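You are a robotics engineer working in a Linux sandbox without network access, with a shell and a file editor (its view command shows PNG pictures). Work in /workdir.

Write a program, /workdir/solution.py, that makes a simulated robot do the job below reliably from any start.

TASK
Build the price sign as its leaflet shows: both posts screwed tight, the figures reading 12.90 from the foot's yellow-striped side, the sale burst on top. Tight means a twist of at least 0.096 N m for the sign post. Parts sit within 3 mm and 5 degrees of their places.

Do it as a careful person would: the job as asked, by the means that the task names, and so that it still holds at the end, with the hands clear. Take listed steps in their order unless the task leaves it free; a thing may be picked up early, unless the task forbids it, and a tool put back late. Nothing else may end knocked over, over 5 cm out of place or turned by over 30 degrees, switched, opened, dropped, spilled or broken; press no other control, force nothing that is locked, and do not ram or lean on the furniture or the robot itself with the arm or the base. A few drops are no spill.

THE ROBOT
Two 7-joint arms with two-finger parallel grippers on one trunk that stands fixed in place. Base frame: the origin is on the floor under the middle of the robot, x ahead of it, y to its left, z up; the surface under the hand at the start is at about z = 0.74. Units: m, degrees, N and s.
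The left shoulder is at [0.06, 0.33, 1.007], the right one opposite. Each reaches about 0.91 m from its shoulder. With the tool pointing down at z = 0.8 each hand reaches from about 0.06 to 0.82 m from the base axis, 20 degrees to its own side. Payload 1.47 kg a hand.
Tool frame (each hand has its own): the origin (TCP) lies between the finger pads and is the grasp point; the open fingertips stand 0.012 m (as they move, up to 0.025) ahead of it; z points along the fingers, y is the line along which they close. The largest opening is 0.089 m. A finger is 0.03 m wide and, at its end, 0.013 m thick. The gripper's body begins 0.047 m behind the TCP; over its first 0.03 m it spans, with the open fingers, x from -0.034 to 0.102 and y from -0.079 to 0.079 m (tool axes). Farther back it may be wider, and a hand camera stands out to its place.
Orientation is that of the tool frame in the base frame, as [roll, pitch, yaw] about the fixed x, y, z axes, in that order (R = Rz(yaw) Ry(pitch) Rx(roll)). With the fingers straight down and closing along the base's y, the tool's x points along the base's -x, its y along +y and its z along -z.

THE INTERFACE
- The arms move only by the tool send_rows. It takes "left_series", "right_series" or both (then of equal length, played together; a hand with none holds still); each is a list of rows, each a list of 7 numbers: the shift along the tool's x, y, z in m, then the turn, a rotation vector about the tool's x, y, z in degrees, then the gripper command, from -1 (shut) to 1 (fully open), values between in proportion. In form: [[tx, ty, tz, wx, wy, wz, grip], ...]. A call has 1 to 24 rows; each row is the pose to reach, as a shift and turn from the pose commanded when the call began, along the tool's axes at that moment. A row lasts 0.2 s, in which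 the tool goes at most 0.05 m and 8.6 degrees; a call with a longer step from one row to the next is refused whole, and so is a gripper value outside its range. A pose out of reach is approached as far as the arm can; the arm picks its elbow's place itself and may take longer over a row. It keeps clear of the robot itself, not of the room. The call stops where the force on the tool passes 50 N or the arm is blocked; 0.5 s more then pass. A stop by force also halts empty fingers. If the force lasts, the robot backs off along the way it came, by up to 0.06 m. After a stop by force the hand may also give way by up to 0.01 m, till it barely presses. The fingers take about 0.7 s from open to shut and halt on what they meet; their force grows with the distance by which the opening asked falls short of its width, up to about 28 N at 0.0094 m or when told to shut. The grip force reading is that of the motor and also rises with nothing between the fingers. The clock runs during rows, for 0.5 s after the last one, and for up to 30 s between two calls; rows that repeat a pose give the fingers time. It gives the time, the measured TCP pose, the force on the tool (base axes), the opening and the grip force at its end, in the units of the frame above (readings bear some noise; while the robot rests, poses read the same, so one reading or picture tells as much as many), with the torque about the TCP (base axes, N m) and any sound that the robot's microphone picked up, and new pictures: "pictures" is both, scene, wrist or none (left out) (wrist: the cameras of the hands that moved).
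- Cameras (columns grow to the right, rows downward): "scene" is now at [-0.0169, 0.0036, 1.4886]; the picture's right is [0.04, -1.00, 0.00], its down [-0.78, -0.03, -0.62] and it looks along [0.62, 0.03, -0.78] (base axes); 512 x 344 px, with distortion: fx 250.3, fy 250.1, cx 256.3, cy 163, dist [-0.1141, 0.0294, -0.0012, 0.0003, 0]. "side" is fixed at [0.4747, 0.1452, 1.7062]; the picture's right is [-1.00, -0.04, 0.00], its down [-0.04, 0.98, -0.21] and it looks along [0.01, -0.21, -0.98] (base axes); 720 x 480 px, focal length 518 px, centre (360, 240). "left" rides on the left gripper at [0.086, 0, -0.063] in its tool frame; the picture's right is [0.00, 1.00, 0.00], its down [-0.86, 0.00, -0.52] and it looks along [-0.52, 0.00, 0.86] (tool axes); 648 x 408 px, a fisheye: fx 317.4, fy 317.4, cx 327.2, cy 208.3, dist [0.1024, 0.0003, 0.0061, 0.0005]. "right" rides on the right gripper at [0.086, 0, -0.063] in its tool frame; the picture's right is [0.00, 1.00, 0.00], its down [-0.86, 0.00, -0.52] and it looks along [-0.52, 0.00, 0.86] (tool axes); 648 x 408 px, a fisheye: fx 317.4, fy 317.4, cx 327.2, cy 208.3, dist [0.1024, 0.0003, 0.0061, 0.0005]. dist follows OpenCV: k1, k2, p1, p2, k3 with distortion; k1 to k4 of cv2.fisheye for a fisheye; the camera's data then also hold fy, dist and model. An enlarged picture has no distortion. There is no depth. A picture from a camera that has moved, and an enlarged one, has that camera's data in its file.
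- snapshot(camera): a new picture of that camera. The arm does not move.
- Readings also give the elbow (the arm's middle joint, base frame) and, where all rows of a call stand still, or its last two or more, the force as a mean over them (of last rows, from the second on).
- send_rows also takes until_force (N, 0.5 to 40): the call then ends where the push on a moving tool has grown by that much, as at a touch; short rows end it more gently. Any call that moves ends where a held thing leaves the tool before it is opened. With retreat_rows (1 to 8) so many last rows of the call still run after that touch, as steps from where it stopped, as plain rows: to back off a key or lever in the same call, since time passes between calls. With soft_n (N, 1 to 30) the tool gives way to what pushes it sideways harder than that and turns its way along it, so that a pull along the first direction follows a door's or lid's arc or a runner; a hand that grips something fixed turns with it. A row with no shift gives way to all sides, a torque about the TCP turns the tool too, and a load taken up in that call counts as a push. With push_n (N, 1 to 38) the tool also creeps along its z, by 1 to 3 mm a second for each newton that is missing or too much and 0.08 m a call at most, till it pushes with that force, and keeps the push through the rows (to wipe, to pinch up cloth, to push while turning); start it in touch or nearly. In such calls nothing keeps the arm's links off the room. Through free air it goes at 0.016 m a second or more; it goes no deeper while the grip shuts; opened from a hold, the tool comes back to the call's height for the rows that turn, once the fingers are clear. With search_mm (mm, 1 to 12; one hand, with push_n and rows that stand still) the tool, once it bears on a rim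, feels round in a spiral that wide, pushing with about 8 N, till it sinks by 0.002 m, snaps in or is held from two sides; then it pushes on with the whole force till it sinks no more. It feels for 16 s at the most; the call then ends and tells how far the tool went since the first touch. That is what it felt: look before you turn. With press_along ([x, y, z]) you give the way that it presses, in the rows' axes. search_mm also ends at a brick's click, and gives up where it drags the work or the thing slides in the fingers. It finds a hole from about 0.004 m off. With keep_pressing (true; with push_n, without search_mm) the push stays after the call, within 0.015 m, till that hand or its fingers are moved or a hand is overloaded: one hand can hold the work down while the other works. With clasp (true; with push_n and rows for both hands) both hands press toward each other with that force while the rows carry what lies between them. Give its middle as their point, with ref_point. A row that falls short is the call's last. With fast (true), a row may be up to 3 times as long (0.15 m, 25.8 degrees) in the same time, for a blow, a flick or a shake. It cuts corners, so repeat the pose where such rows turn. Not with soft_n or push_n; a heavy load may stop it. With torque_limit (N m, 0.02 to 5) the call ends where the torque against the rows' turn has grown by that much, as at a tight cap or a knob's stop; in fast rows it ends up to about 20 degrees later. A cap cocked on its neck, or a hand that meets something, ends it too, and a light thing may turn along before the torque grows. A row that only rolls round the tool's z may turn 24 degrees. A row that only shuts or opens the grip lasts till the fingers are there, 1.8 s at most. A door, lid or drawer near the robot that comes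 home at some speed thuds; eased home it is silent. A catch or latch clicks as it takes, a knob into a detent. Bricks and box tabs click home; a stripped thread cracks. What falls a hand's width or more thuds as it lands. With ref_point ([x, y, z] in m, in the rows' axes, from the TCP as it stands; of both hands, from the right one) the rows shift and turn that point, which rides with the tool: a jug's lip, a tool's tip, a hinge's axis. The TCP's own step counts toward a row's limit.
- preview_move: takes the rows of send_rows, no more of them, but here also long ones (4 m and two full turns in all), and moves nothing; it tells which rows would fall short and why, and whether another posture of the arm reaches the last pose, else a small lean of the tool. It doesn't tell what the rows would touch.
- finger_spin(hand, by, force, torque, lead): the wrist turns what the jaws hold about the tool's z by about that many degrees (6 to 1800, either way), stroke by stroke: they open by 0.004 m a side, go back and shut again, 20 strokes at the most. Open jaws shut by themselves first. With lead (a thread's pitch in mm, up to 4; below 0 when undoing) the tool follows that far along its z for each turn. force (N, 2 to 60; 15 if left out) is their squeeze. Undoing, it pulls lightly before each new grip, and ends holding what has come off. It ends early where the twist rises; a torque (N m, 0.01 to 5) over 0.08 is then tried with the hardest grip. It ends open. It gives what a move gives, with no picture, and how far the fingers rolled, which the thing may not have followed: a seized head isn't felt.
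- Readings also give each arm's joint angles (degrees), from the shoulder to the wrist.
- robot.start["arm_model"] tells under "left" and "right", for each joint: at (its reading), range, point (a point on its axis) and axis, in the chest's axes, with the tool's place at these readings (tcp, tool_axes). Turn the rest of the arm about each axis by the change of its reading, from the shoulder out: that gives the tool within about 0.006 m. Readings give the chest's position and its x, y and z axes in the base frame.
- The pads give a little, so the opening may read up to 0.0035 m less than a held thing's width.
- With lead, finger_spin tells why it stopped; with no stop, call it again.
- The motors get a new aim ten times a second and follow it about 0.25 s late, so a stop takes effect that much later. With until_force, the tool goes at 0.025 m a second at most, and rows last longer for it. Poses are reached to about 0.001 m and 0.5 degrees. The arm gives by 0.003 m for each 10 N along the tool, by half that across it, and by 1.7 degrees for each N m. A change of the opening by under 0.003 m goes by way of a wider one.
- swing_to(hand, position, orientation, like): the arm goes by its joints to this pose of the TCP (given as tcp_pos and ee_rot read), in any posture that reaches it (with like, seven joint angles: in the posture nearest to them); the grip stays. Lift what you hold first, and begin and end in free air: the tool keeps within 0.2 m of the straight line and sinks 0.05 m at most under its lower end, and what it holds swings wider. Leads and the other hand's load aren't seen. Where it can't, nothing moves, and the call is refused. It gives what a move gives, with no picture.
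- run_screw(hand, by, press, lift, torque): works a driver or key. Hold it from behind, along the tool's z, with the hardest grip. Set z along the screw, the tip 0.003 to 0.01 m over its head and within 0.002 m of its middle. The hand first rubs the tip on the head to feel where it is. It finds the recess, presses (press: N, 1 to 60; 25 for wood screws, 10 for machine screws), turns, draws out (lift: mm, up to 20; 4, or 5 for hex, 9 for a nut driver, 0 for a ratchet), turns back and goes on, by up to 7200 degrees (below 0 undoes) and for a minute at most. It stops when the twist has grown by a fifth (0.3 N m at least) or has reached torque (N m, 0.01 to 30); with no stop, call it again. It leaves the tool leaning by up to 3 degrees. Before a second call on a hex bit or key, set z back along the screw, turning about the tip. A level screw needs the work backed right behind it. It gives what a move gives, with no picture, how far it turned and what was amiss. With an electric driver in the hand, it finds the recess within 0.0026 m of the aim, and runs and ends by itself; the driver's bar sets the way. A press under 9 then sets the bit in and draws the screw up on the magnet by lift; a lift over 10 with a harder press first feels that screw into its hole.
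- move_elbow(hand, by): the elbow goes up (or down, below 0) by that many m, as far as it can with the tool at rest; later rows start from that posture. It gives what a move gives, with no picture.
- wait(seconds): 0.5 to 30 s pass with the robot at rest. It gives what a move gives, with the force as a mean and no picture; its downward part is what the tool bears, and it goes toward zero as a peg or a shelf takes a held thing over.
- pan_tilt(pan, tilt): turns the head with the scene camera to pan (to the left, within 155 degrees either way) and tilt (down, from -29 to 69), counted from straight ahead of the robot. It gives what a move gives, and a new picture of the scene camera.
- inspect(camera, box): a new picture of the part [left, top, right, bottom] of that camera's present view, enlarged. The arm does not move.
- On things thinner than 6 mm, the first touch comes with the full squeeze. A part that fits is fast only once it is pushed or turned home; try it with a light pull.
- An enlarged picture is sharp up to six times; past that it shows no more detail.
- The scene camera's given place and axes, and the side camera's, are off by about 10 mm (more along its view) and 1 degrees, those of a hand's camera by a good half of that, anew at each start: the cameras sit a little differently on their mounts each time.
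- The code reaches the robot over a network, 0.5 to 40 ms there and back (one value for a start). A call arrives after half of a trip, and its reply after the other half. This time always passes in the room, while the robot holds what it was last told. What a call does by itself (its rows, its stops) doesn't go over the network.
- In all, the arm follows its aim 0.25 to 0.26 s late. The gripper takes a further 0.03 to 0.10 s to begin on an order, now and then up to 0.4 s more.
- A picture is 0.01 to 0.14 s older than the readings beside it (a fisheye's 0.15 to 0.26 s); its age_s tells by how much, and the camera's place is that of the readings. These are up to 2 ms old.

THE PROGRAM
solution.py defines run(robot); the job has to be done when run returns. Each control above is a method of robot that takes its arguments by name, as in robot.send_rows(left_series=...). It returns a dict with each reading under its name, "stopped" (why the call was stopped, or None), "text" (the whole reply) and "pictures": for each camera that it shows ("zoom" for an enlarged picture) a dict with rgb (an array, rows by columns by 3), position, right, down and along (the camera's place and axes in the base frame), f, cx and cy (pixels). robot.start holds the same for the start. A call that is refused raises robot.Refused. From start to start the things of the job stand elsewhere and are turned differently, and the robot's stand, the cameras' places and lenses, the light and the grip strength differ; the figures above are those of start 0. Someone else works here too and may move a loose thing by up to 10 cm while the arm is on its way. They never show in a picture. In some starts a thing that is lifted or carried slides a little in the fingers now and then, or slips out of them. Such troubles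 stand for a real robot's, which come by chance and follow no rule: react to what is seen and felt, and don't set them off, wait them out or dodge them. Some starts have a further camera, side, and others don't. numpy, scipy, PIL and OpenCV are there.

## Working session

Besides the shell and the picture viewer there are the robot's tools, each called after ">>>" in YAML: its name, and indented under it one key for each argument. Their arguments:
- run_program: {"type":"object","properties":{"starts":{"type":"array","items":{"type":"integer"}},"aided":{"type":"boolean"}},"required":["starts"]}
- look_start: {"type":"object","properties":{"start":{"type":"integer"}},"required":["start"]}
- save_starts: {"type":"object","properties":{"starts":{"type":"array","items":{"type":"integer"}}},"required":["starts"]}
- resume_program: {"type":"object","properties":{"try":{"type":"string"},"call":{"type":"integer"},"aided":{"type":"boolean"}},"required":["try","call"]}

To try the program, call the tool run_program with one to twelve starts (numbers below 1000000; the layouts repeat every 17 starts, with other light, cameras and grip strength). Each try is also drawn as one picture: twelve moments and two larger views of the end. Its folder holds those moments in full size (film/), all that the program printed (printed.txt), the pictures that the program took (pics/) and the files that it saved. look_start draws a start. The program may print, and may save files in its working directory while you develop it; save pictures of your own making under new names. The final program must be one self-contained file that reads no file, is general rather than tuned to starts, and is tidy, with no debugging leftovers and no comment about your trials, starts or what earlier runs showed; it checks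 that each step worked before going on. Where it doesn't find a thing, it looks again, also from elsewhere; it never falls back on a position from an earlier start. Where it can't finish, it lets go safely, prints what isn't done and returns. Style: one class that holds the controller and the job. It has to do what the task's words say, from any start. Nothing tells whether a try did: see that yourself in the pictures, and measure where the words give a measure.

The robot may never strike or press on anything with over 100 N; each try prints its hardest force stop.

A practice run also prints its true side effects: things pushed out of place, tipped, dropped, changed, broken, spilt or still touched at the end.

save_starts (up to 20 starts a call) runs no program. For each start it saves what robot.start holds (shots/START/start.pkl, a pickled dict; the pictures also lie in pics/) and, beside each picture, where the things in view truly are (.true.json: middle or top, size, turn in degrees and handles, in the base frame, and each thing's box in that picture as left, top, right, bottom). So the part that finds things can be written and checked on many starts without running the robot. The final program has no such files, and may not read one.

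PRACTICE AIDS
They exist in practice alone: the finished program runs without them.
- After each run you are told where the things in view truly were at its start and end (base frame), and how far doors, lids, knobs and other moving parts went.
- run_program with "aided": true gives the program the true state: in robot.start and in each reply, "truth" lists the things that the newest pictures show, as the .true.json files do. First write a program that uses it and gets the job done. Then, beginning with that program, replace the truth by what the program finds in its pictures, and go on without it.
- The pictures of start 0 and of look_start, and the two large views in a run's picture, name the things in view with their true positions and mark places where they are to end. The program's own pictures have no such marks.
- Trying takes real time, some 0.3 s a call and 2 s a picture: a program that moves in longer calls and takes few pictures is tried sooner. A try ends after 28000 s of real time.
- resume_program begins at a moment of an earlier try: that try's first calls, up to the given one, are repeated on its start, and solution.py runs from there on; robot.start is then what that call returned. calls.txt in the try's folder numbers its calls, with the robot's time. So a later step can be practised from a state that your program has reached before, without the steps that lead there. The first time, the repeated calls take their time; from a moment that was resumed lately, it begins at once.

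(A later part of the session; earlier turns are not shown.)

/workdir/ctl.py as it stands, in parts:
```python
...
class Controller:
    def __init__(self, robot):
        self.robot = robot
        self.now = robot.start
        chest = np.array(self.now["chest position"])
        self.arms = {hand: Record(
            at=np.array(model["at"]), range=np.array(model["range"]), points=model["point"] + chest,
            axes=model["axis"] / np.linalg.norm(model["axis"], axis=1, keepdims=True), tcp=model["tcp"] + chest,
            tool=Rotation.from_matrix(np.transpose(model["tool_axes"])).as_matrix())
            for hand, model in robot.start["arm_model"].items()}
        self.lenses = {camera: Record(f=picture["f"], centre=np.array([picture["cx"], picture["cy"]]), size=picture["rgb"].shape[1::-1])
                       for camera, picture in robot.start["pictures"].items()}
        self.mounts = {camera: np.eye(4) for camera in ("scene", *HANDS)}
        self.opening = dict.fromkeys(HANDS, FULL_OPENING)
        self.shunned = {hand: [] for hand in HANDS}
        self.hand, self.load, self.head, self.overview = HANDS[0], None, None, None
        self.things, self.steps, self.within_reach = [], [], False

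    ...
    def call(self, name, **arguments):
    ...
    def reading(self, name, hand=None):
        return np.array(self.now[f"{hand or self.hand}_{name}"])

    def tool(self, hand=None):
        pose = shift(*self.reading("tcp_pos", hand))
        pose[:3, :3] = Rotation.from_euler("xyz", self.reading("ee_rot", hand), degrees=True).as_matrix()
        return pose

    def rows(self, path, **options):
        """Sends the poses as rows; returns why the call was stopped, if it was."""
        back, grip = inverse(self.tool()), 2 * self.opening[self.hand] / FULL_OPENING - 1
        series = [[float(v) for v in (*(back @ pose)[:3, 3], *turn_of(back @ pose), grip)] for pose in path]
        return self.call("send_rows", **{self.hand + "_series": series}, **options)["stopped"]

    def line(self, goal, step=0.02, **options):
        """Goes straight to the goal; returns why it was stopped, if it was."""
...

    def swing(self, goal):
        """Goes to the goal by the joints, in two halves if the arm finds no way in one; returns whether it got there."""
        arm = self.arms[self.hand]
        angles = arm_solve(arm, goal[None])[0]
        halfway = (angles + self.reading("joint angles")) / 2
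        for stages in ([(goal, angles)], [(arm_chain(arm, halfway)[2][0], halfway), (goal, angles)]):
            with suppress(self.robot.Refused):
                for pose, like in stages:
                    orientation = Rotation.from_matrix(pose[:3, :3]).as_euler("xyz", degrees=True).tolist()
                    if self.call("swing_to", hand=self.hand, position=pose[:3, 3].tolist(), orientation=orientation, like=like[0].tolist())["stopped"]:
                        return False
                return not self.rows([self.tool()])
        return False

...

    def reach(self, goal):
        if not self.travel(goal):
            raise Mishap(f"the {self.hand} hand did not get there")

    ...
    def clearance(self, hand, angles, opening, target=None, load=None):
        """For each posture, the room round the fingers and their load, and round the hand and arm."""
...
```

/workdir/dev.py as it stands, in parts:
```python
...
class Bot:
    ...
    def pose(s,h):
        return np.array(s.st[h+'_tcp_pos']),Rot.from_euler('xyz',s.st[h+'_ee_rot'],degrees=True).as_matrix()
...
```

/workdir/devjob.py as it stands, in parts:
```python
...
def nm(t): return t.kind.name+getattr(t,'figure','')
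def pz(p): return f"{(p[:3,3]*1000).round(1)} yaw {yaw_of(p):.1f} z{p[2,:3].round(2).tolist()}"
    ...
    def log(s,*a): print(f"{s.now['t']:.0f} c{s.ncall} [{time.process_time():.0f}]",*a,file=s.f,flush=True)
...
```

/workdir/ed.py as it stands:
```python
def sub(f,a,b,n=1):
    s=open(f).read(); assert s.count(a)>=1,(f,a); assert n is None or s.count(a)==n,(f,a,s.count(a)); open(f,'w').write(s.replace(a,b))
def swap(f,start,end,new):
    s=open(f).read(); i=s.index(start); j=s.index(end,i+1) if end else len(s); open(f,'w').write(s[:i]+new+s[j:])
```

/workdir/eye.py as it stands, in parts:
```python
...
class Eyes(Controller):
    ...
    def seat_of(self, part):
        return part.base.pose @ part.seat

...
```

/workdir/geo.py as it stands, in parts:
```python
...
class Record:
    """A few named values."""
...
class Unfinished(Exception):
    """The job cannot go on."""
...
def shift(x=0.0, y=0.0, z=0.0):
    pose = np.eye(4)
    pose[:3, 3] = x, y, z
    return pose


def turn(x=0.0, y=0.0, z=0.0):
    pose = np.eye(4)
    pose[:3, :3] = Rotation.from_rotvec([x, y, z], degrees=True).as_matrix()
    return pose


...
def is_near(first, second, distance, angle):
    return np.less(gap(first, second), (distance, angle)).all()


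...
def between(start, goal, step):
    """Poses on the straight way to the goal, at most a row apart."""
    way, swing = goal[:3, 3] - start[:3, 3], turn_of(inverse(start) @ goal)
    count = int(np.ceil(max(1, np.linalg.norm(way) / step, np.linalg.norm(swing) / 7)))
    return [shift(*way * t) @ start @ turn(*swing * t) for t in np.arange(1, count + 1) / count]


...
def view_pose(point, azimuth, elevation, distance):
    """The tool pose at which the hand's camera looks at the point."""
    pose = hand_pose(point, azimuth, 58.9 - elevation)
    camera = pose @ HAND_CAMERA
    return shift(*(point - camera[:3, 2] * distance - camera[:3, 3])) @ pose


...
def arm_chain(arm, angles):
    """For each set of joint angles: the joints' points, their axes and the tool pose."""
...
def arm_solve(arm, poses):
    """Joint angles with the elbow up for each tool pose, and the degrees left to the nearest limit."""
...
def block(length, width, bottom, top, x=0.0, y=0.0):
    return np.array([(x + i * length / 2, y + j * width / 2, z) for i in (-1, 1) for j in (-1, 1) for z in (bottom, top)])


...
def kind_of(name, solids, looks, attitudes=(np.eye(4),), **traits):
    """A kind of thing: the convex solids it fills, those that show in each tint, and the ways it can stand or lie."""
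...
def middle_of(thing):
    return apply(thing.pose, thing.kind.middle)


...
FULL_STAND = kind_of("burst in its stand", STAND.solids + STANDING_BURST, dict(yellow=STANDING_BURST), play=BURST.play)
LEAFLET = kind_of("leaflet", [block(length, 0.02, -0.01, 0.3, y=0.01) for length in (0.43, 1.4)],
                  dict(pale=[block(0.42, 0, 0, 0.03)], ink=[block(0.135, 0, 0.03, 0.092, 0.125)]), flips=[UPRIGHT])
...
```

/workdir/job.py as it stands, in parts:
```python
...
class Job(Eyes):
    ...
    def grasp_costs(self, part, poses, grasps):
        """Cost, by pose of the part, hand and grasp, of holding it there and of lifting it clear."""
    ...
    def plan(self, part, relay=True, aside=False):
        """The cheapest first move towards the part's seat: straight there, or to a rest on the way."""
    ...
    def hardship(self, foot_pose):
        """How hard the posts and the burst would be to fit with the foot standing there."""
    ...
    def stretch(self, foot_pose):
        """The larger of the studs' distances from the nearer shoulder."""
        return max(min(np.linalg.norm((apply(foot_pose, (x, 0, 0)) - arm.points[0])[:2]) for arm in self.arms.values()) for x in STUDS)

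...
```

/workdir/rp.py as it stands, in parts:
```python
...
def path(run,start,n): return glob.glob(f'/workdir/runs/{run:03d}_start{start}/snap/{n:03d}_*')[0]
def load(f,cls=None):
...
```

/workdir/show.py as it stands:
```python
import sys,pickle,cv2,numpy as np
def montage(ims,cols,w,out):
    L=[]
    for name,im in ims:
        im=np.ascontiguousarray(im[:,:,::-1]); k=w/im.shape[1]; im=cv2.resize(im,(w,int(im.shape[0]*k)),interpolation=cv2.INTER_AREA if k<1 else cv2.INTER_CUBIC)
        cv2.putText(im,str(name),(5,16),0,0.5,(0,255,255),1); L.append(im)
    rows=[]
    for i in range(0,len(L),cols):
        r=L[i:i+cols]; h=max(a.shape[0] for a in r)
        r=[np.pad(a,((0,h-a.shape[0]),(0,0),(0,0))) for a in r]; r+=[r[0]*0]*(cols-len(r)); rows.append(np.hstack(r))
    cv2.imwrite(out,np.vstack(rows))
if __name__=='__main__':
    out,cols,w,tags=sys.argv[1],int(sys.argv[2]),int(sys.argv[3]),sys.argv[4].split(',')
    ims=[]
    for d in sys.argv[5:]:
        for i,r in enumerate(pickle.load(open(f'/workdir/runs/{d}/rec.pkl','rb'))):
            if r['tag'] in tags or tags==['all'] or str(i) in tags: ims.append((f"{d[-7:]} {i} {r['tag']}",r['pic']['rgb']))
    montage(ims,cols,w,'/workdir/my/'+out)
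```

```bash
cd /workdir && cat see.py; cat rp.py; cat lg.sh; cat ed.py; cat feas.py
```

```text
from geo import *


# Pictures. A view is an enlarged picture with the pose of its camera.

def tints(rgb):
    """How much each pixel looks like each material, from 0 to 255."""
    logs = np.log(cv2.GaussianBlur(rgb.astype(np.float32), (0, 0), 0.8) + 4)
    warm, sunny, light = logs[..., 0] - logs[..., 1], logs[..., 1] - logs[..., 2], logs.mean(2)
    table = (np.abs(warm - 0.26) < 0.18) & (np.abs(sunny - 0.43) < 0.22)
    if not table.any():
        table = ~table
    warm, sunny, light = (value + usual - np.median(value[table]) for value, usual in ((warm, 0.22), (sunny, 0.4), (light, 0)))
    red = ramp(warm, 0.45, 0.85) * ramp(warm - sunny, -0.1, 0.2)
    yellow = ramp(sunny - warm, 0.4, 0.9) * ramp(warm, -0.25, -0.1)
    grey = ramp(warm + sunny, 0.52, 0.22) * ramp(warm, -0.35, -0.2) * ramp(warm, 0.35, 0.2)
    wood = ramp(warm + sunny, 0.3, 0.5) * ramp(sunny, 0.1, 0.25) * ramp(warm, 0, 0.1) * (1 - red) * (1 - yellow)
    pale, dark = grey * ramp(light, -0.5, -0.1), grey * ramp(light, 0.3, -0.1)
    return {name: np.uint8(255 * tint) for name, tint in
            dict(red=red, yellow=yellow, grey=grey, wood=wood, pale=pale, dark=dark, ink=1 - pale).items()}


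def project(view, points):
    local = apply(inverse(view.camera), points)
    return np.clip(view.f * local[..., :2] / np.maximum(local[..., 2:], 1e-3) + view.centre, -2e4, 2e4)


def sample(image, pixels):
    pixels = np.float32(pixels).reshape(len(pixels), -1, 2)
    return np.float32(cv2.remap(image, pixels, None, cv2.INTER_LINEAR)) / 255


def silhouette(shape, pieces):
    mask = np.zeros(shape, np.uint8)
    for pixels in pieces:
        cv2.fillConvexPoly(mask, cv2.convexHull(np.int32(np.round(pixels * 8))), 255, shift=3)
    return mask


def without_lookalikes(view, kind, others):
    """The view with the leaflet, and whatever has the tint of this kind of thing, left out."""
    solids = [apply(other.pose, solid) for other, tint in product(others, kind.looks)
              for solid in (other.kind.solids[:1] if other.kind is LEAFLET else looks_of(other.kind, other.pose).get(tint, []))]
    covered = silhouette(view.free.shape, [project(view, solid) for solid in solids])
    return Record(**dict(vars(view), free=view.free & ~cv2.dilate(covered, np.ones((7, 7)))))


def behind(eye, points, pose, boxes):
    """Which points lie behind or inside one of the boxes."""
    start = apply(inverse(pose), points)
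    way = apply(inverse(pose), eye) - start + 1e-9
    way /= np.linalg.norm(way, axis=1, keepdims=True)
    low, high = ((boxes[:, side] + inset - start[:, None]) / way[:, None] for side, inset in ((0, 5e-4), (1, -5e-4)))
    return (np.maximum(low, high).min(2) > np.maximum(np.minimum(low, high).max(2), 0)).any(1)


def hidden(eye, points, things):
    return np.any([behind(eye, points, thing.pose, thing.kind.boxes) for thing in things], 0)


def outline(view, solids):
    """Points along the solids' outline in the view, with the outward directions in the picture."""
    pieces = [project(view, solid) for solid in solids]
    points, normals = [np.zeros((0, 3))], [np.zeros((0, 2))]
    for solid, pixels in zip(solids, pieces):
        ring = cv2.convexHull(np.float32(pixels), returnPoints=False)[:, 0]
        for first, second in zip(ring, np.roll(ring, -1)):
            way = pixels[second] - pixels[first]
            length = np.hypot(*way)
            if 3 < length < 4000:
                count = int(np.ceil(length / 9))
                points.append(solid[first] + (np.arange(count)[:, None] + 0.5) / count * (solid[second] - solid[first]))
                normals.append(np.tile(way[::-1] * (1, -1) / length, (count, 1)))
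    points, normals = np.vstack(points), np.vstack(normals)
    if len(points):
        outer = sample(silhouette(view.free.shape, pieces), project(view, points) + 2.5 * normals)[:, 0] < 0.3
        points, normals = points[outer], normals[outer]
    return points, normals


def edge_offsets(view, tint, pixels, normals, reach):
    """How far out from each pixel the tint ends, and how clearly."""
    steps = np.arange(-reach - 6, reach + 6.1, 0.5)
    lines = [np.clip(pixels[:, None] + steps[:, None] * normals[:, None] + normals[:, None, ::-1] * (side, -side),
                     0, np.array(view.free.shape[::-1]) - 1) for side in (-1.5, 0, 1.5)]
    share, colour, free = (np.mean([sample(image, line) for line in lines], 0) for image in (view.tints[tint], view.rgb, view.free))
    contrast = (share[:, 7:-17] - share[:, 17:-7]) * free[:, 7:-17] * free[:, 17:-7]
    best = np.argmax(contrast * np.exp(-0.5 * (steps[12:-12] / reach) ** 2), 1)
    change = np.linalg.norm(np.gradient(colour, axis=1), axis=2)
    rows = np.arange(len(pixels))[:, None]
    peak = best + 7 + np.argmax(change[rows, best[:, None] + 7 + np.arange(11)], 1)
    near = peak[:, None] + np.arange(-4, 5)
    weight = np.maximum(change[rows, near] - 0.4 * change[rows, peak[:, None]], 1e-9)
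    return np.average(steps[near], 1, weight), contrast[rows[:, 0], best]


def edges(view, part, others, reach):
    """The visible points of the part's outline, and where the picture has them.

    Each row holds a point, the pixels by which it moves outward for a metre along each axis,
    its offset in pixels and the contrast of the edge found."""
    rows, eye = [np.zeros((0, 8))], view.camera[:3, 3]
    for tint, solids in looks_of(part.kind, part.pose).items():
        points, normals = outline(view, [apply(part.pose, solid) for solid in solids])
        if not len(points):
            continue
        pixels = project(view, points)
        seen = (sample(view.free, pixels)[:, 0] > 0.9) & (points[:, 2] >= TABLE + part.kind.shade)
        unlike = [is_upright(part.pose) and not any(solid is shown for shown in solids) for solid in part.kind.solids]
        seen &= ~hidden(eye, points, [thing for thing in others if thing is not part])
        seen &= ~behind(eye, points, part.pose, part.kind.boxes[unlike])
        if seen.any():
            points, normals, pixels = points[seen], normals[seen], pixels[seen]
            slope = np.stack([((project(view, points + step) - pixels) * normals).sum(1) for step in 1e-5 * np.eye(3)], 1) / 1e-5
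            rows.append(np.column_stack([points, slope, *edge_offsets(view, tint, pixels, normals, reach)]))
    return np.vstack(rows)


def agreement(views, part, others, favour=0.0):
    """The share of the part's visible outline that the views bear out, and the weight of that evidence."""
    found = np.vstack([edges(view, part, others, 2) for view in views])
    borne_out = np.sum(ramp(found[:, 7], 0.1, 0.35) * ramp(np.abs(found[:, 6]), 3.5, 2))
    return borne_out / (len(found) + 3), borne_out - (0.35 - favour) * len(found)


# How many millimetres and degrees a thing is likely to be off: along and about x, y and z.
ON_TABLE = (25, 25, 0, 0, 0, 4)
ANYHOW = (10, 10, 10, 12, 12, 12)


def nudge(change):
    return shift(*change[:3] / 1000) @ turn(*change[3:])


def leverage(frame, found):
    """The pixels by which each edge moves for a millimetre along, and a degree about, the frame's axes."""
    arm, slope = found[:, :3] - frame[:3, 3], found[:, 3:6]
    return np.hstack([slope @ frame[:3, :3] / 1000, np.radians(np.cross(arm, slope) @ frame[:3, :3])])


def adjust(views, parts, others, spread, reaches=(16, 8, 4, 3), pivot=None, mount_spread=(0,) * 6):
    """Moves the parts, and the camera on its mount, till the outlines fit the views. Returns the camera's move.

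    The spreads say how many millimetres and degrees each is likely to be off: along and about the pivot's axes,
    or else the base's axes through its middle."""
    spreads = np.r_[np.tile(spread, len(parts)), mount_spread] + 1e-4
    total, mount = np.zeros(len(spreads)), np.eye(4)
    for reach in reaches:
        frames = [shift(*middle_of(part)) if pivot is None else pivot for part in parts]
        slopes, offsets = [], []
        for view, (index, part) in product(views, enumerate(parts)):
            found = edges(view, part, others, reach)
            found = found[found[:, 7] > 0.25]
            slope = np.zeros((len(found), len(parts) + 1, 6))
            slope[:, index], slope[:, -1] = leverage(frames[index], found), -leverage(view.camera, found)
            slopes.append(slope.reshape(-1, len(spreads)))
            offsets.append(found[:, 6])
        slopes, offsets, step = np.vstack(slopes), np.concatenate(offsets), np.zeros(len(spreads))
        for scale in reach * np.array([1, 0.5, 0.3, 0.2, 0.2]):
            weighted = 0.3 * slopes.T / (scale ** 2 + (offsets - slopes @ step) ** 2)
            step = np.linalg.solve(weighted @ slopes + np.diag(spreads ** -2), weighted @ offsets - total / spreads ** 2)
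        total += step
        *moves, camera_move = (nudge(change) for change in step.reshape(-1, 6))
        for part, frame, move in zip(parts, frames, moves):
            part.pose = frame @ move @ inverse(frame) @ part.pose
        for view in views:
            view.camera = view.camera @ camera_move
        mount = mount @ camera_move
    return mount


def search(views, kind, poses, radius, step, count=1):
    """Slides the poses, which differ by turns about the upright, as far as the radius; returns the best (score, pose) pairs."""
    looks, span, ring = looks_of(kind, poses[0]), int(radius / step), np.ones((7, 7), np.uint8)
    corners = np.vstack([solid for solids in looks.values() for solid in solids])
    placed = np.vstack([apply(pose, corners) for pose in poses])
    middle = placed.mean(0)
    half = span + int(1.5 * np.linalg.norm(placed - middle, axis=1).max() / step) + 6
    grid = middle + step * np.dstack([*np.mgrid[-half:half + 1, -half:half + 1][::-1], np.zeros((2 * half + 1,) * 2)])
    scores = np.zeros((len(poses), len(looks), 2 * span + 1, 2 * span + 1), np.float32)
    for view in views:
        eye, pixels = view.camera[:3, 3], project(view, grid)
        free = sample(view.free, pixels)
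        for layer, (tint, solids) in enumerate(looks.items()):
            share = sample(view.tints[tint], pixels) * free
            doubt = share + 0.4 * (1 - free)
            for score, pose in zip(scores[:, layer], poses):
                rays = [apply(pose, solid) - eye for solid in solids]
                pieces = [(eye + ray * (middle[2] - eye[2]) / np.minimum(ray[:, 2:], -0.01) - middle)[:, :2] / step + half for ray in rays]
                low = np.clip(np.int32(np.vstack(pieces).min(0)) - 4, span, 2 * half - span - 1)
                high = np.clip(np.int32(np.vstack(pieces).max(0)) + 6, low + 1, 2 * half - span + 1)
                window = np.s_[low[1] - span:high[1] + span, low[0] - span:high[0] + span]
                inner = silhouette((high - low)[::-1], [piece - low for piece in pieces])
                for image, mask, sign in ((share, inner, 1), (doubt, cv2.dilate(inner, ring) - inner, -1)):
                    score += sign * cv2.matchTemplate(image[window], np.float32(mask / (mask.sum() + 1)), cv2.TM_CCORR)
    scores = np.maximum(scores / len(views), 0).prod(1) ** (1 / len(looks))
    best, results = scores.max(0), []
    for _ in range(count):
        row, column = np.unravel_index(best.argmax(), best.shape)
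        results.append((best[row, column], shift((column - span) * step, (row - span) * step) @ poses[scores[:, row, column].argmax()]))
        cv2.circle(best, (int(column), int(row)), int(0.03 / step), -1, -1)
    return results


def legibility(views, pose, figure, others):
    """How well the front of a tile at that pose shows the figure: up to 1, and middling if no view shows the front."""
    across, up = np.meshgrid(np.arange(-13, 14), np.arange(17, 54))
    ink = cv2.polylines(np.zeros((4 * 37, 4 * 27), np.uint8), [4 * np.int32(STROKES[figure]) - (-54, 66)], False, 255, 18)
    ink = cv2.resize(ink, (27, 37), interpolation=cv2.INTER_AREA).ravel()
    face, scores = np.column_stack([across.ravel(), np.full(across.size, -2.3), up.ravel()]) / 1000, []
    for view in views:
        eye, points = view.camera[:3, 3], apply(pose, face)
        sight = apply(inverse(pose), eye) - TILE.middle
        seen = (sample(view.free, project(view, points))[:, 0] > 0.9) & ~hidden(eye, points, others)
        if -sight[1] < 0.25 * np.linalg.norm(sight) or seen.mean() < 0.55:
            continue
        for x, z in product((-0.0015, 0, 0.0015), repeat=2):
            light = sample(view.rgb, project(view, apply(pose, face[seen] + (x, 0, z))))[:, 0].sum(1)
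            contrast = light.std() / light.mean()
            scores.append(-np.corrcoef(light, ink[seen])[0, 1] * ramp(contrast, 0.1, 0.25) if contrast > 0.1 else 0)
    return max(scores, default=0.4)
"""replay of saved vision inputs"""
import sys; sys.path.insert(0,'/workdir')
from devjob import *
import geo,glob
from show import montage
from dv import drawe
KINDS={v.name:v for v in vars(geo).values() if isinstance(v,Record) and hasattr(v,'solids')}
def path(run,start,n): return glob.glob(f'/workdir/runs/{run:03d}_start{start}/snap/{n:03d}_*')[0]
def load(f,cls=None):
    d=pickle.load(open(f,'rb')); j=object.__new__(cls or Job); j.__dict__.update(d['state'])
    for t in j.things+[d['thing']]: t.kind=KINDS[t.kind.name]
    vs=[]
    for v in d['views']:
        rgb=cv2.imdecode(v.jpg,1); vs.append(Record(rgb=rgb,tints=tints(rgb),free=cv2.imdecode(v.free,0),camera=v.camera,f=v.f,centre=v.centre))
    j.shunned=getattr(j,'shunned',{h:[] for h in HANDS})
    j.fresh=d['state'].get('fresh')
    return j,d['thing'],vs
def pic(v,t,others=(),reach=3):
    im=v.rgb.copy(); im[v.free==0]=im[v.free==0]*0.6+(0,0,70)
    return drawe(v,t,others,reach,im,1.3)
if __name__=='__main__':
    out,cols,w=sys.argv[1],int(sys.argv[2]),int(sys.argv[3]); ims=[]
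    for a in sys.argv[4:]:
        r,s,ns=a.split(':')
        for n in ns.split(','):
            f=path(int(r),int(s),int(n)); j,t,vs=load(f)
            if 'gauge' in f: t=Record(kind=t.kind,pose=j.tool()@inverse(j.load.grasp))
            ims+=[(f'{s}:{n}',pic(v,t,j.others(t))) for v in vs]
    montage(ims,cols,w,'/workdir/my/'+out)
#!/bin/bash
# lg.sh run start [from-pattern]
sed -e 's/; the commanded pose is now the measured one//' -e 's/ z\[-\?0.0, -\?0.0, 1.0\]//' -e 's/ tilt 0 z\[[^]]*\]//g' -e 's/the \(left\|right\) tool went since the first touch/went/' -e 's/stopped in row [0-9]* (\(left\|right\) hand)//' -e 's/  */ /g' runs/$(printf %03d $1)_start$2/log.txt | grep -v "stops so far[^,]*, the hardest at [0-9]* N.\]$" | grep -v "shut 0\|strokes" | cut -c1-${3:-190}
def sub(f,a,b,n=1):
    s=open(f).read(); assert s.count(a)>=1,(f,a); assert n is None or s.count(a)==n,(f,a,s.count(a)); open(f,'w').write(s.replace(a,b))
def swap(f,start,end,new):
    s=open(f).read(); i=s.index(start); j=s.index(end,i+1) if end else len(s); open(f,'w').write(s[:i]+new+s[j:])
from rp import *
import re,sys
class J(Job):
    def bare(s,p):
        l=apply(inverse(s.rack.pose),p); sg=np.sign(apply(inverse(s.rack.pose),s.foot.pose[:3,3])[1])
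        sx=np.sign(apply(inverse(s.rack.pose),s.stand.pose[:3,3])[0])
        r=(l[...,1]*sg>-0.085)&(l[...,0]*sx<0.3)&(l[...,0]*sx>-0.3)
        return r&(s.outside(p)<.068)
def states(kind):
    for d in sorted(glob.glob('/workdir/runs/01[56]_*')):
        if '016_start45' in d or '016_start38' in d: continue
        seen=set()
        for f in sorted(glob.glob(d+f'/snap/*exam_{kind}*')):
            j,t,_=load(f,J)
            k=[i for i,p in enumerate(j.steps) if p is t]
            if not k or k[0] in seen or j.load or t.lost: continue
            seen.add(k[0]); yield f,j,t
def fallen(j,t,rng):
    a=t.pose[:3,3]; b=j.seat_of(t)[:3,3]
    for _ in range(200):
        u=rng.choice([0,rng.uniform(),1],p=[.45,.35,.2]); c=a+(b-a)*u+rng.normal(0,.035,3)
        att=t.kind.attitudes[1]@turn(z=rng.choice([0,180]) if t.kind is not POST else 0)
        for h in (0,.016):
            p=shift(c[0],c[1],TABLE+h+.0002)@turn(z=rng.uniform(0,360))@att
            pts=np.vstack([np.array(list(product(*(np.linspace(l,hh,4) for l,hh in zip(*bx))))) for bx in t.kind.boxes])
            if h and j.distances(apply(p,t.kind.middle[None]*(1,1,1))*(1,1,0)+(0,0,TABLE+.01),[x for x in j.things if x is not j.foot],table=False)[0]>0: continue
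            if j.distances(apply(p,pts),[t],table=False).min()>0.0001 and j.bare(apply(p,pts)).all(): return p
if __name__=='__main__':
  rng=np.random.default_rng(int(sys.argv[2])); out=[]
  for f,j,t in states(sys.argv[1]):
    home=t.pose
    for k in range(int(sys.argv[3])):
        t.pose=home; p=fallen(j,t,rng); t.pose=p; t0=time.time(); m=j.plan(t)
        out.append(m.cost)
        if np.isinf(m.cost):
            tk=np.isfinite(j.grasp_costs(t,[p],t.kind.grasps)).sum()
            print(f.split('/')[-3],nm(t),'takes',tk,'foot frame',(inverse(j.foot.pose)@p@np.r_[t.kind.middle,1])[:3]*1000,'rack',(inverse(j.rack.pose)@p@np.r_[t.kind.middle,1])[:3]*1000,'%.1fs'%(time.time()-t0),flush=True)
  out=np.array(out); print(sys.argv[1],len(out),'inf',np.isinf(out).mean(),'two relays',(np.isfinite(out)&(out>22)).mean(),'last %.1fs'%(time.time()-t0))
```

```bash
cd /workdir && ./lg.sh 27 64 220 | grep -n "" | grep -v "hardest press" | awk -F: '$1>0' | grep -n "PLACED burst" ; ./lg.sh 27 64 220 | grep -A14 "PLACED burst" | head -40; grep -n "" runs/027_start64/calls.txt | sed -n 445,470p | cut -c1-260
```

```text
84:84:717 c459 [35] PLACED burst
717 c459 [35] PLACED burst
725 c462 [36] ! send_rows [': the force on the tool passed its limit at 67 N (the readings are from after the stop); the commanded pose is now the me']
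726 c462 [36] UNREACHED right [516.8 11.7 848.5] yaw -140.0 z[-0.45, 0.0, -0.89] [ 62.3 9.9 -23.7 127.4 12.2 11. 166.9] [ 59.2 18. -20. 127.4 31.9 10.1 151.4]
745 c475 [37] exam 42 foot r False 3 share 0.03 [572.6 58.6 740. ] yaw -49.4 | err [ 5.6 28.9 0.5] -19.4 <<<<<
752 c497 [41] likely foot []
779 c510 [43] exam 43 foot r False 3 share 0.03 [572.6 58.6 740. ] yaw -49.4 | err [ 5.6 28.9 0.5] -19.4 <<<<<
792 c518 [43] likely foot []
804 c525 [44] likely foot []
816 c533 [44] likely foot []
824 c539 [45] likely foot []
826 c542 [45] ! swing_to ['the left wrist leant on something, up to 26 N', 'stopped (left hand): the arm was blocked (hand on something outside)']
831 c542 [45] UNREACHED left [645.9 386.9 901.2] yaw 80.0 z[-0.45, 0.0, -0.89] [ 4. 13.6 -21.1 82.8 26.1 97.2 44.4] [ -0.8 36.8 -20. 79.2 35.7 82. 51.3]
831 c543 [45] ! swing_to ['the left wrist leant on something, up to 45 N', 'stopped (left hand): the arm was blocked (hand on something outside)']
832 c543 [45] UNREACHED left [697.6 374.4 986.2] yaw 60.0 z[-0.21, 0.0, -0.98] [ 3.6 17.9 -20.8 77.8 25.5 97.7 44.6] [ 0.8 47.9 -20. 44.5 23.4 97.5 47.5]
832 c544 [45] ! swing_to ['the left wrist leant on something, up to 38 N', 'hardest press of base, trunk or arm so far: 37 N', 'stopped (left hand): the arm was blocked (hand on something outside)']
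445:445 696.5 s send_rows
446:446 697.4 s send_rows
447:447 698.3 s send_rows
448:448 702.1 s send_rows
449:449 703.2 s send_rows
450:450 704.3 s send_rows
451:451 706.0 s send_rows
452:452 707.4 s send_rows
453:453 708.6 s swing_to
454:454 709.3 s send_rows
455:455 710.9 s send_rows
456:456 710.9 s inspect
457:457 716.3 s swing_to
458:458 717.0 s send_rows
459:459 717.0 s inspect
460:460 724.0 s swing_to
461:461 724.7 s send_rows
462:462 725.5 s send_rows
463:463 726.9 s swing_to
464:464 727.8 s send_rows
465:465 727.8 s inspect
466:466 729.2 s send_rows
467:467 734.5 s swing_to
468:468 735.2 s send_rows
469:469 736.9 s send_rows
470:470 736.9 s inspect
```

```bash
cd /workdir && ls runs/027_start64/ runs/027_start64/snap | tail -32; ./lg.sh 27 64 220 | sed -n 76,86p; cat > t5.py <<'E'
from rp import *
j,t,vs=load(path(27,64,41))
print(j.hand,j.reading('joint angles'),pz(j.tool()),j.opening)
for th in j.things: print(nm(th),th.lost,pz(th.pose))
goal=None
point=middle_of(j.foot)
for az,el,ex in product(range(0,360,20),(32,47,60,72),(0,.07,.15)):
    p=view_pose(point,az,el,.21+ex)
    if np.linalg.norm(p[:3,3]-(.5168,.0117,.8485))<.003: goal=p; print(az,el,ex)
arm=j.arms[j.hand]; start=j.tool()
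print(j.clearance(j.hand,arm_solve(arm,goal[None])[0],.089))
def raised(pose, rise):
    inward = (arm.points[0] - pose[:3, 3]) * (1, 1, 0)
    return shift(*inward * max(0, rise - 0.04) * 0.6) @ shift(z=rise) @ pose
for rises in sorted(product((0, 0.04, 0.09, 0.15), repeat=2), key=sum):
    first, last = raised(start, rises[0]), raised(goal, rises[1])
    ends, spare = arm_solve(arm, np.array([first, last]))
    if not rises[0]: ends[0]=j.reading('joint angles')
    legs = arm_solve(arm, np.array(between(start, first, 0.02) + between(goal, last, 0.02)))[0]
    print(rises,spare,[np.min(j.clearance(j.hand,a,j.opening[j.hand]),axis=1)*1000 for a in (np.linspace(*ends,40),legs)],ends[1])
E
python t5.py
```

```text
012_exam_rail.pkl
013_conf_rail.pkl
014_conf_foot.pkl
015_gauge_rail.pkl
016_exam_rail.pkl
017_exam_tile1.pkl
018_conf_foot.pkl
019_conf_rail.pkl
020_gauge_tile1.pkl
021_exam_tile1.pkl
022_exam_tile2.pkl
023_conf_foot.pkl
024_conf_rail.pkl
025_gauge_tile2.pkl
026_exam_tile2.pkl
027_exam_tile9.pkl
028_conf_foot.pkl
029_conf_rail.pkl
030_gauge_tile9.pkl
031_exam_tile9.pkl
032_exam_tile0.pkl
033_conf_foot.pkl
034_conf_rail.pkl
035_gauge_tile0.pkl
036_exam_tile0.pkl
037_exam_burst.pkl
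038_conf_foot.pkl
039_conf_rail.pkl
040_gauge_burst.pkl
041_exam_burst.pkl
042_exam_foot.pkl
043_exam_foot.pkl
667 c420 [34] exam 37 burst r True 2 share 0.98 [ 712.1 -101.2 748. ] yaw 135.0 z[-0.0, 0.04, 1.0] | err [-0.2 0.4 0.4] 0.0 tilt 2 z[0.748, 0.877]
667 c420 [34] TAKE burst right cost 0.3 final firm lean 15
690 c438 [35] conf 38 foot None share 0.97 moved 1.4 0.0 | err [ 0.8 -1.2 0.5] -0.4
690 c439 [35] conf 39 rail None share 0.94 moved 0.8 0.0 | err [ 0.3 -0.6 -0.5] -0.4
690 c440 [35] gauge 40 burst True share 0.93 [0.1 0. 0.1] [ 0. 0. -0.] | err [-0.1 0.7 -0.5] -0.4
702 c448 [35] touch 25.1 above aim
702 c448 [35] lower burst True off [ 0.6 -0.7 0.1]
717 c459 [35] exam 41 burst r True 2 share 0.95 [572.9 59.9 842. ] yaw 130.6 | err [-0.1 0.2 -0.5] -0.4
717 c459 [35] PLACED burst
725 c462 [36] ! send_rows [': the force on the tool passed its limit at 67 N (the readings are from after the stop); the commanded pose is now the me']
726 c462 [36] UNREACHED right [516.8 11.7 848.5] yaw -140.0 z[-0.45, 0.0, -0.89] [ 62.3 9.9 -23.7 127.4 12.2 11. 166.9] [ 59.2 18. -20. 127.4 31.9 10.1 151.4]
right [  54.8   19.2  -14.7   87.5   -3.5   64.9 -137.3] [ 526.5   59.2 1016.3] yaw 179.8 z[-0.21, -0.0, -0.98] {'left': 0.089, 'right': 0.089}
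leaflet False [660.1 128.1 740. ] yaw -34.1 z[0.0, -0.45, 0.89]
tile rack False [ 436.2 -101.2  740. ] yaw -45.0 z[0.0, -0.0, 1.0]
foot False [572.6  58.6 740. ] yaw -49.4 z[0.0, -0.0, 1.0]
rail False [572.7  59.4 827. ] yaw -49.4 z[0.0, -0.0, 1.0]
burst stand False [ 711.8 -101.4  740. ] yaw 135.0 z[0.0, 0.0, 1.0]
post holder False [429.1 168.  740. ] yaw -134.9 z[-0.0, 0.0, 1.0]
tile0 False [623.9  -1.1 842. ] yaw -49.4 z[0.0, -0.0, 1.0]
tile1 False [521.4 118.3 842. ] yaw -49.4 z[0.0, -0.0, 1.0]
tile2 False [550.5  84.4 842. ] yaw -49.4 z[0.0, -0.0, 1.0]
tile5 False [317.8  17.3 748. ] yaw -45.0 z[0.0, -0.0, 1.0]
tile7 False [ 507.2 -172.2  748. ] yaw -45.0 z[0.0, -0.0, 1.0]
tile9 False [594.8  32.8 842. ] yaw -49.4 z[0.0, -0.0, 1.0]
post False [533.6 104.1 757. ] yaw -49.4 z[0.0, -0.0, 1.0]
post False [611.7  13.  757. ] yaw -49.4 z[0.0, -0.0, 1.0]
burst False [572.7  59.4 842. ] yaw 130.6 z[-0.0, 0.0, 1.0]
220 32 0
(array([0.044]), array([0.054]))
(0, 0) [28.4   15.644] [array([ -8.4, -12. ]), array([44.006, 54.477])] [ 59.233  17.998 -20.    127.367  31.92   10.138 151.356]
(0, 0.04) [28.4    4.747] [array([-7.   ,  6.178]), array([46.401, 54.48 ])] [ 57.547  12.245 -20.    127.42   18.388  14.802 162.253]
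(0.04, 0) [27.787 15.644] [array([ -9., -12.]), array([44.006, 54.477])] [ 59.233  17.998 -20.    127.367  31.92   10.138 151.356]
(0.04, 0.04) [27.787  4.747] [array([-7.   ,  9.643]), array([46.401, 54.48 ])] [ 57.547  12.245 -20.    127.42   18.388  14.802 162.253]
(0, 0.09) [28.4   -4.102] [array([ 8.203, 51.596]), array([47.5  , 58.064])] [ 56.65    3.265 -20.    128.998   6.901  21.195 171.102]
(0.09, 0) [27.671 15.644] [array([ -9.   , -11.355]), array([44.006, 54.477])] [ 59.233  17.998 -20.    127.367  31.92   10.138 151.356]
(0.04, 0.09) [27.787 -4.102] [array([10.194, 57.017]), array([51.201, 58.064])] [ 56.65    3.265 -20.    128.998   6.901  21.195 171.102]
(0.09, 0.04) [27.671  4.747] [array([-7.  , 15.82]), array([46.401, 54.48 ])] [ 57.547  12.245 -20.    127.42   18.388  14.802 162.253]
(0, 0.15) [28.4   -9.949] [array([44.124, 98.991]), array([47.5  , 59.392])] [ 56.728  -6.059 -20.    128.291  -0.827  30.551 176.949]
(0.15, 0) [27.027 15.644] [array([-9.   , -8.631]), array([44.006, 54.477])] [ 59.233  17.998 -20.    127.367  31.92   10.138 151.356]
(0.09, 0.09) [27.671 -4.102] [array([16.594, 64.466]), array([51.201, 58.064])] [ 56.65    3.265 -20.    128.998   6.901  21.195 171.102]
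(0.04, 0.15) [27.787 -9.949] [array([ 60.493, 213.837]), array([52.668, 59.392])] [ 56.728  -6.059 -20.    128.291  -0.827  30.551 176.949]
(0.15, 0.04) [27.027  4.747] [array([-7.   , 21.192]), array([46.401, 54.48 ])] [ 57.547  12.245 -20.    127.42   18.388  14.802 162.253]
(0.09, 0.15) [27.671 -9.949] [array([ 69.723, 213.837]), array([52.668, 59.392])] [ 56.728  -6.059 -20.    128.291  -0.827  30.551 176.949]
(0.15, 0.09) [27.027 -4.102] [array([21.273, 71.581]), array([51.201, 58.064])] [ 56.65    3.265 -20.    128.998   6.901  21.195 171.102]
(0.15, 0.15) [27.027 -9.949] [array([ 76.868, 213.837]), array([52.668, 59.392])] [ 56.728  -6.059 -20.    128.291  -0.827  30.551 176.949]
```

View /workdir/runs/027_start64/film.png

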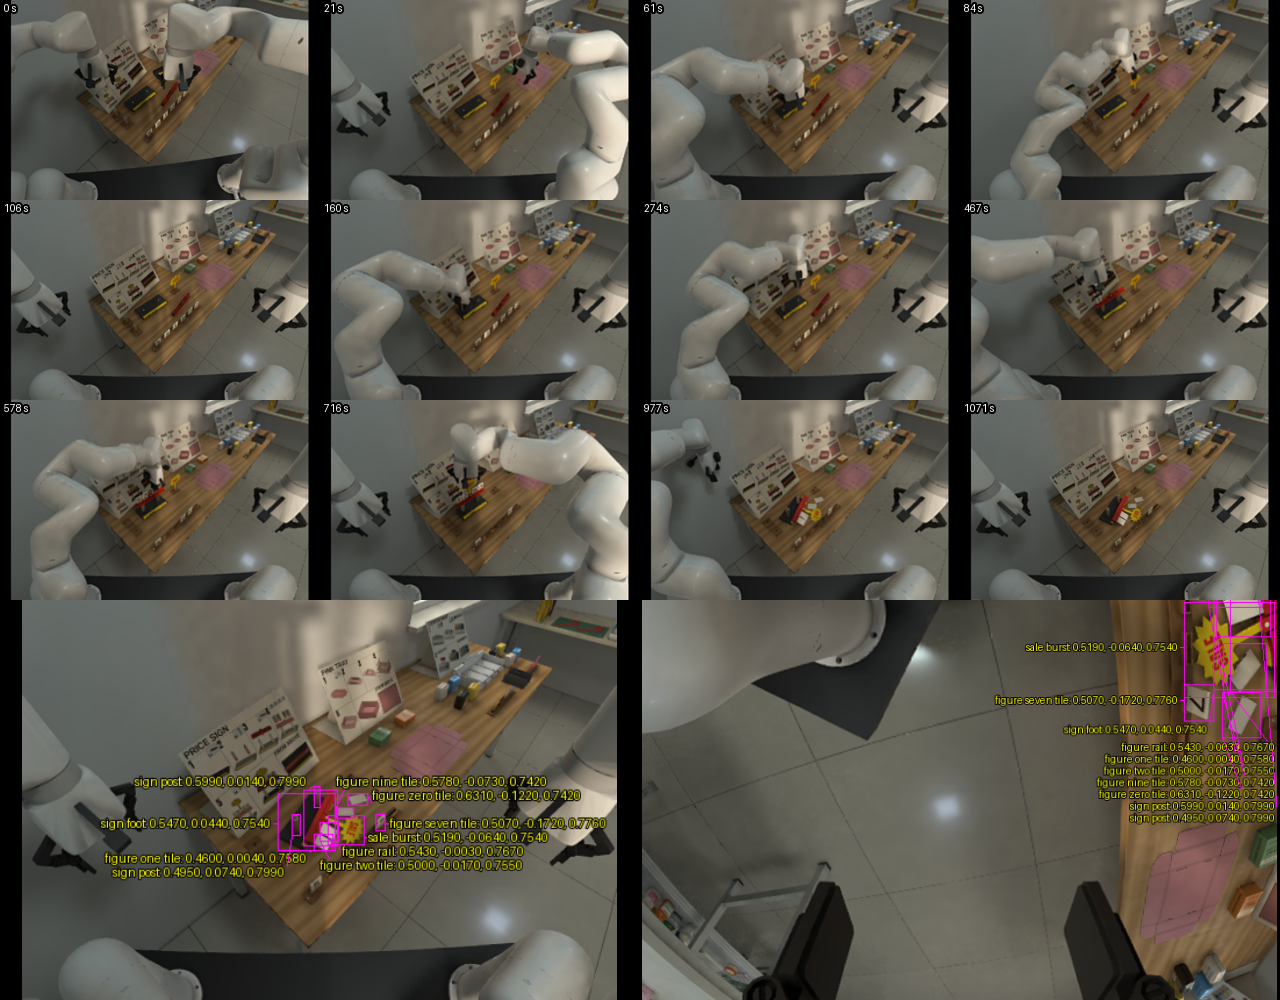

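```bash
cd /workdir && cp -r ctl.py eye.py job.py geo.py see.py old/ && cat > /tmp/e.py <<'E'
from ed import *
swap('ctl.py','    def swing(self, goal):','    def reach(self, goal):','''    def swing_to(self, pose, angles):
        """Goes by the joints to the pose, in the posture nearest to the angles; returns why it was stopped, if it was."""
        orientation = Rotation.from_matrix(pose[:3, :3]).as_euler("xyz", degrees=True).tolist()
        return self.call("swing_to", hand=self.hand, position=pose[:3, 3].tolist(), orientation=orientation, like=angles.tolist())["stopped"]

    def swing(self, goal):
        """Goes to the goal by the joints, in two halves if the arm finds no way in one; returns whether it got there."""
        arm, start, before = self.arms[self.hand], self.tool(), self.reading("joint angles")
        angles = arm_solve(arm, goal[None])[0][0]
        halfway = (angles + before) / 2
        for stages in ([(goal, angles)], [(arm_chain(arm, halfway[None])[2][0], halfway), (goal, angles)]):
            with suppress(self.robot.Refused):
                if not any(self.swing_to(*stage) for stage in stages):
                    return not self.rows([self.tool()])
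                self.knocks += 1
                self.swing_to(start, before)
                return False
        return False

    def room(self, angles):
        """For each posture, the least room round the working arm and its load."""
        return np.min(self.clearance(self.hand, angles, self.opening[self.hand], load=self.load), 0)

    def perches(self, pose):
        """The pose itself, and poses over it between which and it the hand has a free straight way."""
        arm, found = self.arms[self.hand], []
        inward = (arm.points[0] - pose[:3, 3]) * (0.6, 0.6, 0)
        for rise in (0, 0.04, 0.09, 0.15):
            top = shift(*inward * max(0, rise - 0.04)) @ shift(z=rise) @ pose
            angles, spare = arm_solve(arm, np.array([pose, *between(pose, top, 0.01)]))
            rooms = self.room(angles)
            if not rise or spare[-1] >= 0 and rooms.min() > min(0.004, rooms[0] - 0.002):
                found.append(Record(pose=top, angles=angles[-1], rise=rise, room=rooms[0]))
        return found

    def routes(self, goal):
        """Ways to rise, swing over and come down to the goal, the plainest first, each with the room that it leaves to spare."""
        arm, starts, ends = self.arms[self.hand], self.perches(self.tool()), self.perches(goal)
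        starts[0].angles = self.reading("joint angles")
        needed = min(0.01, starts[0].room - 0.002, ends[0].room - 0.002)
        for arch, (first, last) in product((0, 0.1, 0.2), sorted(product(starts, ends), key=lambda pair: pair[0].rise + pair[1].rise)):
            crest = shift(z=arch) @ arm_chain(arm, (first.angles + last.angles)[None] / 2)[2]
            over, spare = arm_solve(arm, crest)
            if not arch or spare[0] >= 0:
                postures = [first.angles, *over[:bool(arch)], last.angles]
                arc = np.vstack([np.linspace(*leg, 60) for leg in zip(postures, postures[1:])])
                yield Record(first=first, last=last, swings=[*crest[:bool(arch)], last.pose], spare=self.room(arc).min() - needed)

    def travel(self, goal):
        """Takes the hand to the goal, as high over the things on the table as is needed; returns whether it got there."""
        if self.knocks > 2:
            raise Unfinished("the arms keep meeting something that the cameras don't show")
        best = None
        for route in self.routes(goal):
            if route.spare > (best.spare + 0.002 if best else 0):
                best = route
                if best.spare > 0.015:
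                    break
        if best:
            if best.first.rise:
                self.line(best.first.pose)
            if all(self.swing(pose) for pose in best.swings) and best.last.rise and self.line(goal, until_force=8):
                self.line(best.last.pose)
        self.log("  route", best and (best.first.rise, len(best.swings), best.last.rise, round(best.spare * 1000)))
        if is_near(self.tool(), goal, 0.015, 6):
            return True
        self.shunned[self.hand].append((goal, np.inf))
        return False

''')
sub('ctl.py','self.things, self.steps, self.within_reach = [], [], False','self.things, self.steps, self.within_reach, self.knocks = [], [], False, 0')
sub('geo.py','''[block(length, 0.02, -0.01, 0.3, y=0.01) for length in (0.43, 1.4)],''','''[block(0.43, 0.02, -0.01, 0.3, y=0.01), OUT_OF_BOUNDS],''')
sub('geo.py','''LEAFLET = kind_of(''','''OUT_OF_BOUNDS = block(1.6, 0.6, -0.3, 0.7, y=0.3)  # all that lies behind the leaflet's plane
LEAFLET = kind_of(''')
E
python /tmp/e.py 2>&1 || PYTHONPATH=. python /tmp/e.py
grep -n "leaflet\|LEAFLET" *.py | grep -v "^t[0-9]\|^aid\|^core\|^dev\|^vis" | cut -c1-200
cat > t6.py <<'E'
from rp import *
j,t,vs=load(path(27,58,42))
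print(j.hand,j.reading('joint angles'),pz(j.tool()),j.opening,j.shunned)
for th in j.things: print(nm(th),th.lost,pz(th.pose))
b=j.burst; print(j.plan(b,relay=False).cost, j.hardship(j.foot.pose), j.stretch(j.foot.pose))
print('take',j.grasp_costs(b,[b.pose],b.kind.grasps)[0,:,:14].round(1))
print('put',j.grasp_costs(b,[j.seat_of(b)@turn(z=a) for a in (0,180)],b.kind.grasps)[:,:,:14].round(1))
E
python t6.py; ./lg.sh 27 58 | grep -n "PULL\|foot" | head -12;  ./lg.sh 27 58 | tail -8
```

```text
eye.py:58:                costs[index] += 1.5 * hidden(cameras[index], backdrop, [self.leaflet]).mean()
eye.py:171:        self.leaflet, self.rack, self.foot, self.rail, self.stand, self.holder = map(thing, (LEAFLET, FULL_RACK, FOOT, RAIL, FULL_STAND, FULL_HOLDER))
eye.py:181:        self.spot(self.leaflet)
eye.py:182:        adjust([self.overview], [self.leaflet], self.others(), ON_TABLE, (4, 3))
geo.py:287:OUT_OF_BOUNDS = block(1.6, 0.6, -0.3, 0.7, y=0.3)  # all that lies behind the leaflet's plane
geo.py:288:LEAFLET = kind_of("leaflet", [block(0.43, 0.02, -0.01, 0.3, y=0.01), OUT_OF_BOUNDS],
geo.py:290:LEAFLET.attitudes = [turn(x=-27)]
job.py:385:        """Gives each part its seat, and lists the parts in the leaflet's order."""
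see.py:41:    """The view with the leaflet, and whatever has the tint of this kind of thing, left out."""
see.py:43:              for solid in (other.kind.solids[:1] if other.kind is LEAFLET else looks_of(other.kind, other.pose).get(tint, []))]
right [  38.6   37.   -17.2   84.4  -13.7   41.6 -124.8] [713.6 -76.8 906.9] yaw 160.1 z[-0.45, -0.0, -0.89] {'left': 0.089, 'right': 0.089} {'left': [], 'right': []}
leaflet False [765.9 108.8 740. ] yaw -41.3 z[0.0, -0.45, 0.89]
tile rack False [ 506.9 -101.4  740. ] yaw -45.0 z[0.0, -0.0, 1.0]
foot False [619.7  64.1 740. ] yaw -38.9 z[-0.0, -0.0, 1.0]
rail False [620.6  64.2 827. ] yaw -38.7 z[-0.0, -0.0, 1.0]
burst stand False [ 782.2 -101.7  740. ] yaw 135.0 z[0.0, 0.0, 1.0]
post holder False [499.9 167.4 740. ] yaw 45.0 z[0.0, 0.0, 1.0]
tile0 False [682.3  15.4 842. ] yaw -38.7 z[-0.0, 0.07, 1.0]
tile1 False [558.5 113.5 842. ] yaw -38.9 z[-0.0, -0.0, 1.0]
tile2 False [593.2  85.5 842. ] yaw -38.9 z[-0.0, -0.0, 1.0]
tile5 False [388.4  17.  748. ] yaw -45.0 z[0.0, -0.0, 1.0]
tile7 False [ 578.  -172.4  748. ] yaw -45.0 z[0.0, -0.0, 1.0]
tile9 False [646.1  42.7 842. ] yaw -38.9 z[-0.0, -0.0, 1.0]
post False [573.  101.8 757. ] yaw -38.9 z[-0.0, -0.0, 1.0]
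post False [666.4  26.4 757. ] yaw -38.9 z[-0.0, -0.0, 1.0]
burst False [ 782.2 -101.7  748. ] yaw 135.0 z[0.0, 0.0, 1.0]
2.383577055513066 inf 0.6781301888247114
take [[inf inf inf inf inf inf inf inf inf inf inf inf inf inf]
 [inf inf inf inf inf inf inf inf inf inf 1.8 inf inf inf]]
put [[[0.  inf 0.1 0.5 0.9 1.4 2.  1.1 0.9 inf inf inf inf inf]
  [inf inf 0.7 0.6 0.9 1.4 2.  inf 0.7 inf inf inf inf inf]]

 [[1.1 0.9 inf inf inf inf inf 0.  inf 0.1 0.5 0.9 1.4 2. ]
  [inf 0.7 inf inf inf inf inf inf inf 0.7 0.6 0.9 1.4 2. ]]]
3:6 c6 [1] spot foot [676.4 46.4 740. ] yaw -60.4 | err [ 4.2 -1.9 0.5] -0.4 <<<<<
15:124 c115 [27] PULL inf 0.7246185106751767 ('left', array([-75., 0., 0.]), np.False_, np.float64(3.3))
16:136 c119 [27] conf 6 foot None share 0.99 moved 0.4 0.0 | err [ 0.3 -0.1 0.5] 0.0
17:164 c140 [29] exam 7 foot l True 3 share 0.98 [620.6 62.8 740. ] yaw -39.2 | err [-0.2 -0.4 0.5] -0.2
20:186 c159 [30] conf 9 foot None share 0.98 moved 0.7 0.1 | err [0.1 0.2 0.5] -0.2
28:318 c205 [32] conf 12 foot None share 0.96 moved 1.0 0.1 | err [-0. -0.8 0.5] -0.3
39:442 c249 [34] exam 16 foot l True 2 share 0.98 [620.5 63.2 740. ] yaw -39.0 | err [ 0.1 -0.9 0.5] 0.0
43:473 c274 [37] conf 19 foot None share 0.97 moved 0.4 0.1 | err [-0.2 -0.9 0.5] 0.1
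51:522 c313 [39] conf 23 foot None share 0.98 moved 0.6 0.0 | err [ 0.3 -0.7 0.5] 0.1
60:578 c356 [40] conf 28 foot None share 0.98 moved 0.4 0.1 | err [ 0.6 -1. 0.5] 0.1
69:634 c397 [42] conf 33 foot None share 0.98 moved 1.2 0.1 | err [-0.6 -0.8 0.5] 0.1
78:690 c438 [43] conf 38 foot None share 0.97 moved 0.5 0.1 | err [-1.1 -0.8 0.5] 0.1
690 c439 [43] conf 39 rail None share 0.89 moved 0.9 0.2 | err [-0.4 -0.1 -0.5] 0.3
690 c440 [44] gauge 40 tile0 False share 0.25 [0. 0. 0.] [ 0. -0. -0.] | err [ 0.2 -0.1 -1.1] -0.1
700 c448 [44] touch 23.8 above aim
700 c448 [44] lower tile0 True off [-0.1 -0.3 -1.2]
717 c459 [44] exam 41 tile0 l True 2 share 0.65 [682.3 15.4 842. ] yaw -38.7 z[-0.0, 0.07, 1.0] | err [ 0.1 0. -0.1] 0.3 tilt 3 z[0.842, 0.898]
717 c459 [44] PLACED tile0
736 c467 [44] exam 42 burst r True 2 share 0.96 [ 782.8 -101.2 748. ] yaw 135.0 z[-0.0, 0.04, 1.0] | err [-0.7 -0.1 0.4] -0.0 tilt 2 z[0.748, 0.877]
743 c472 [44] END ['burst']
```

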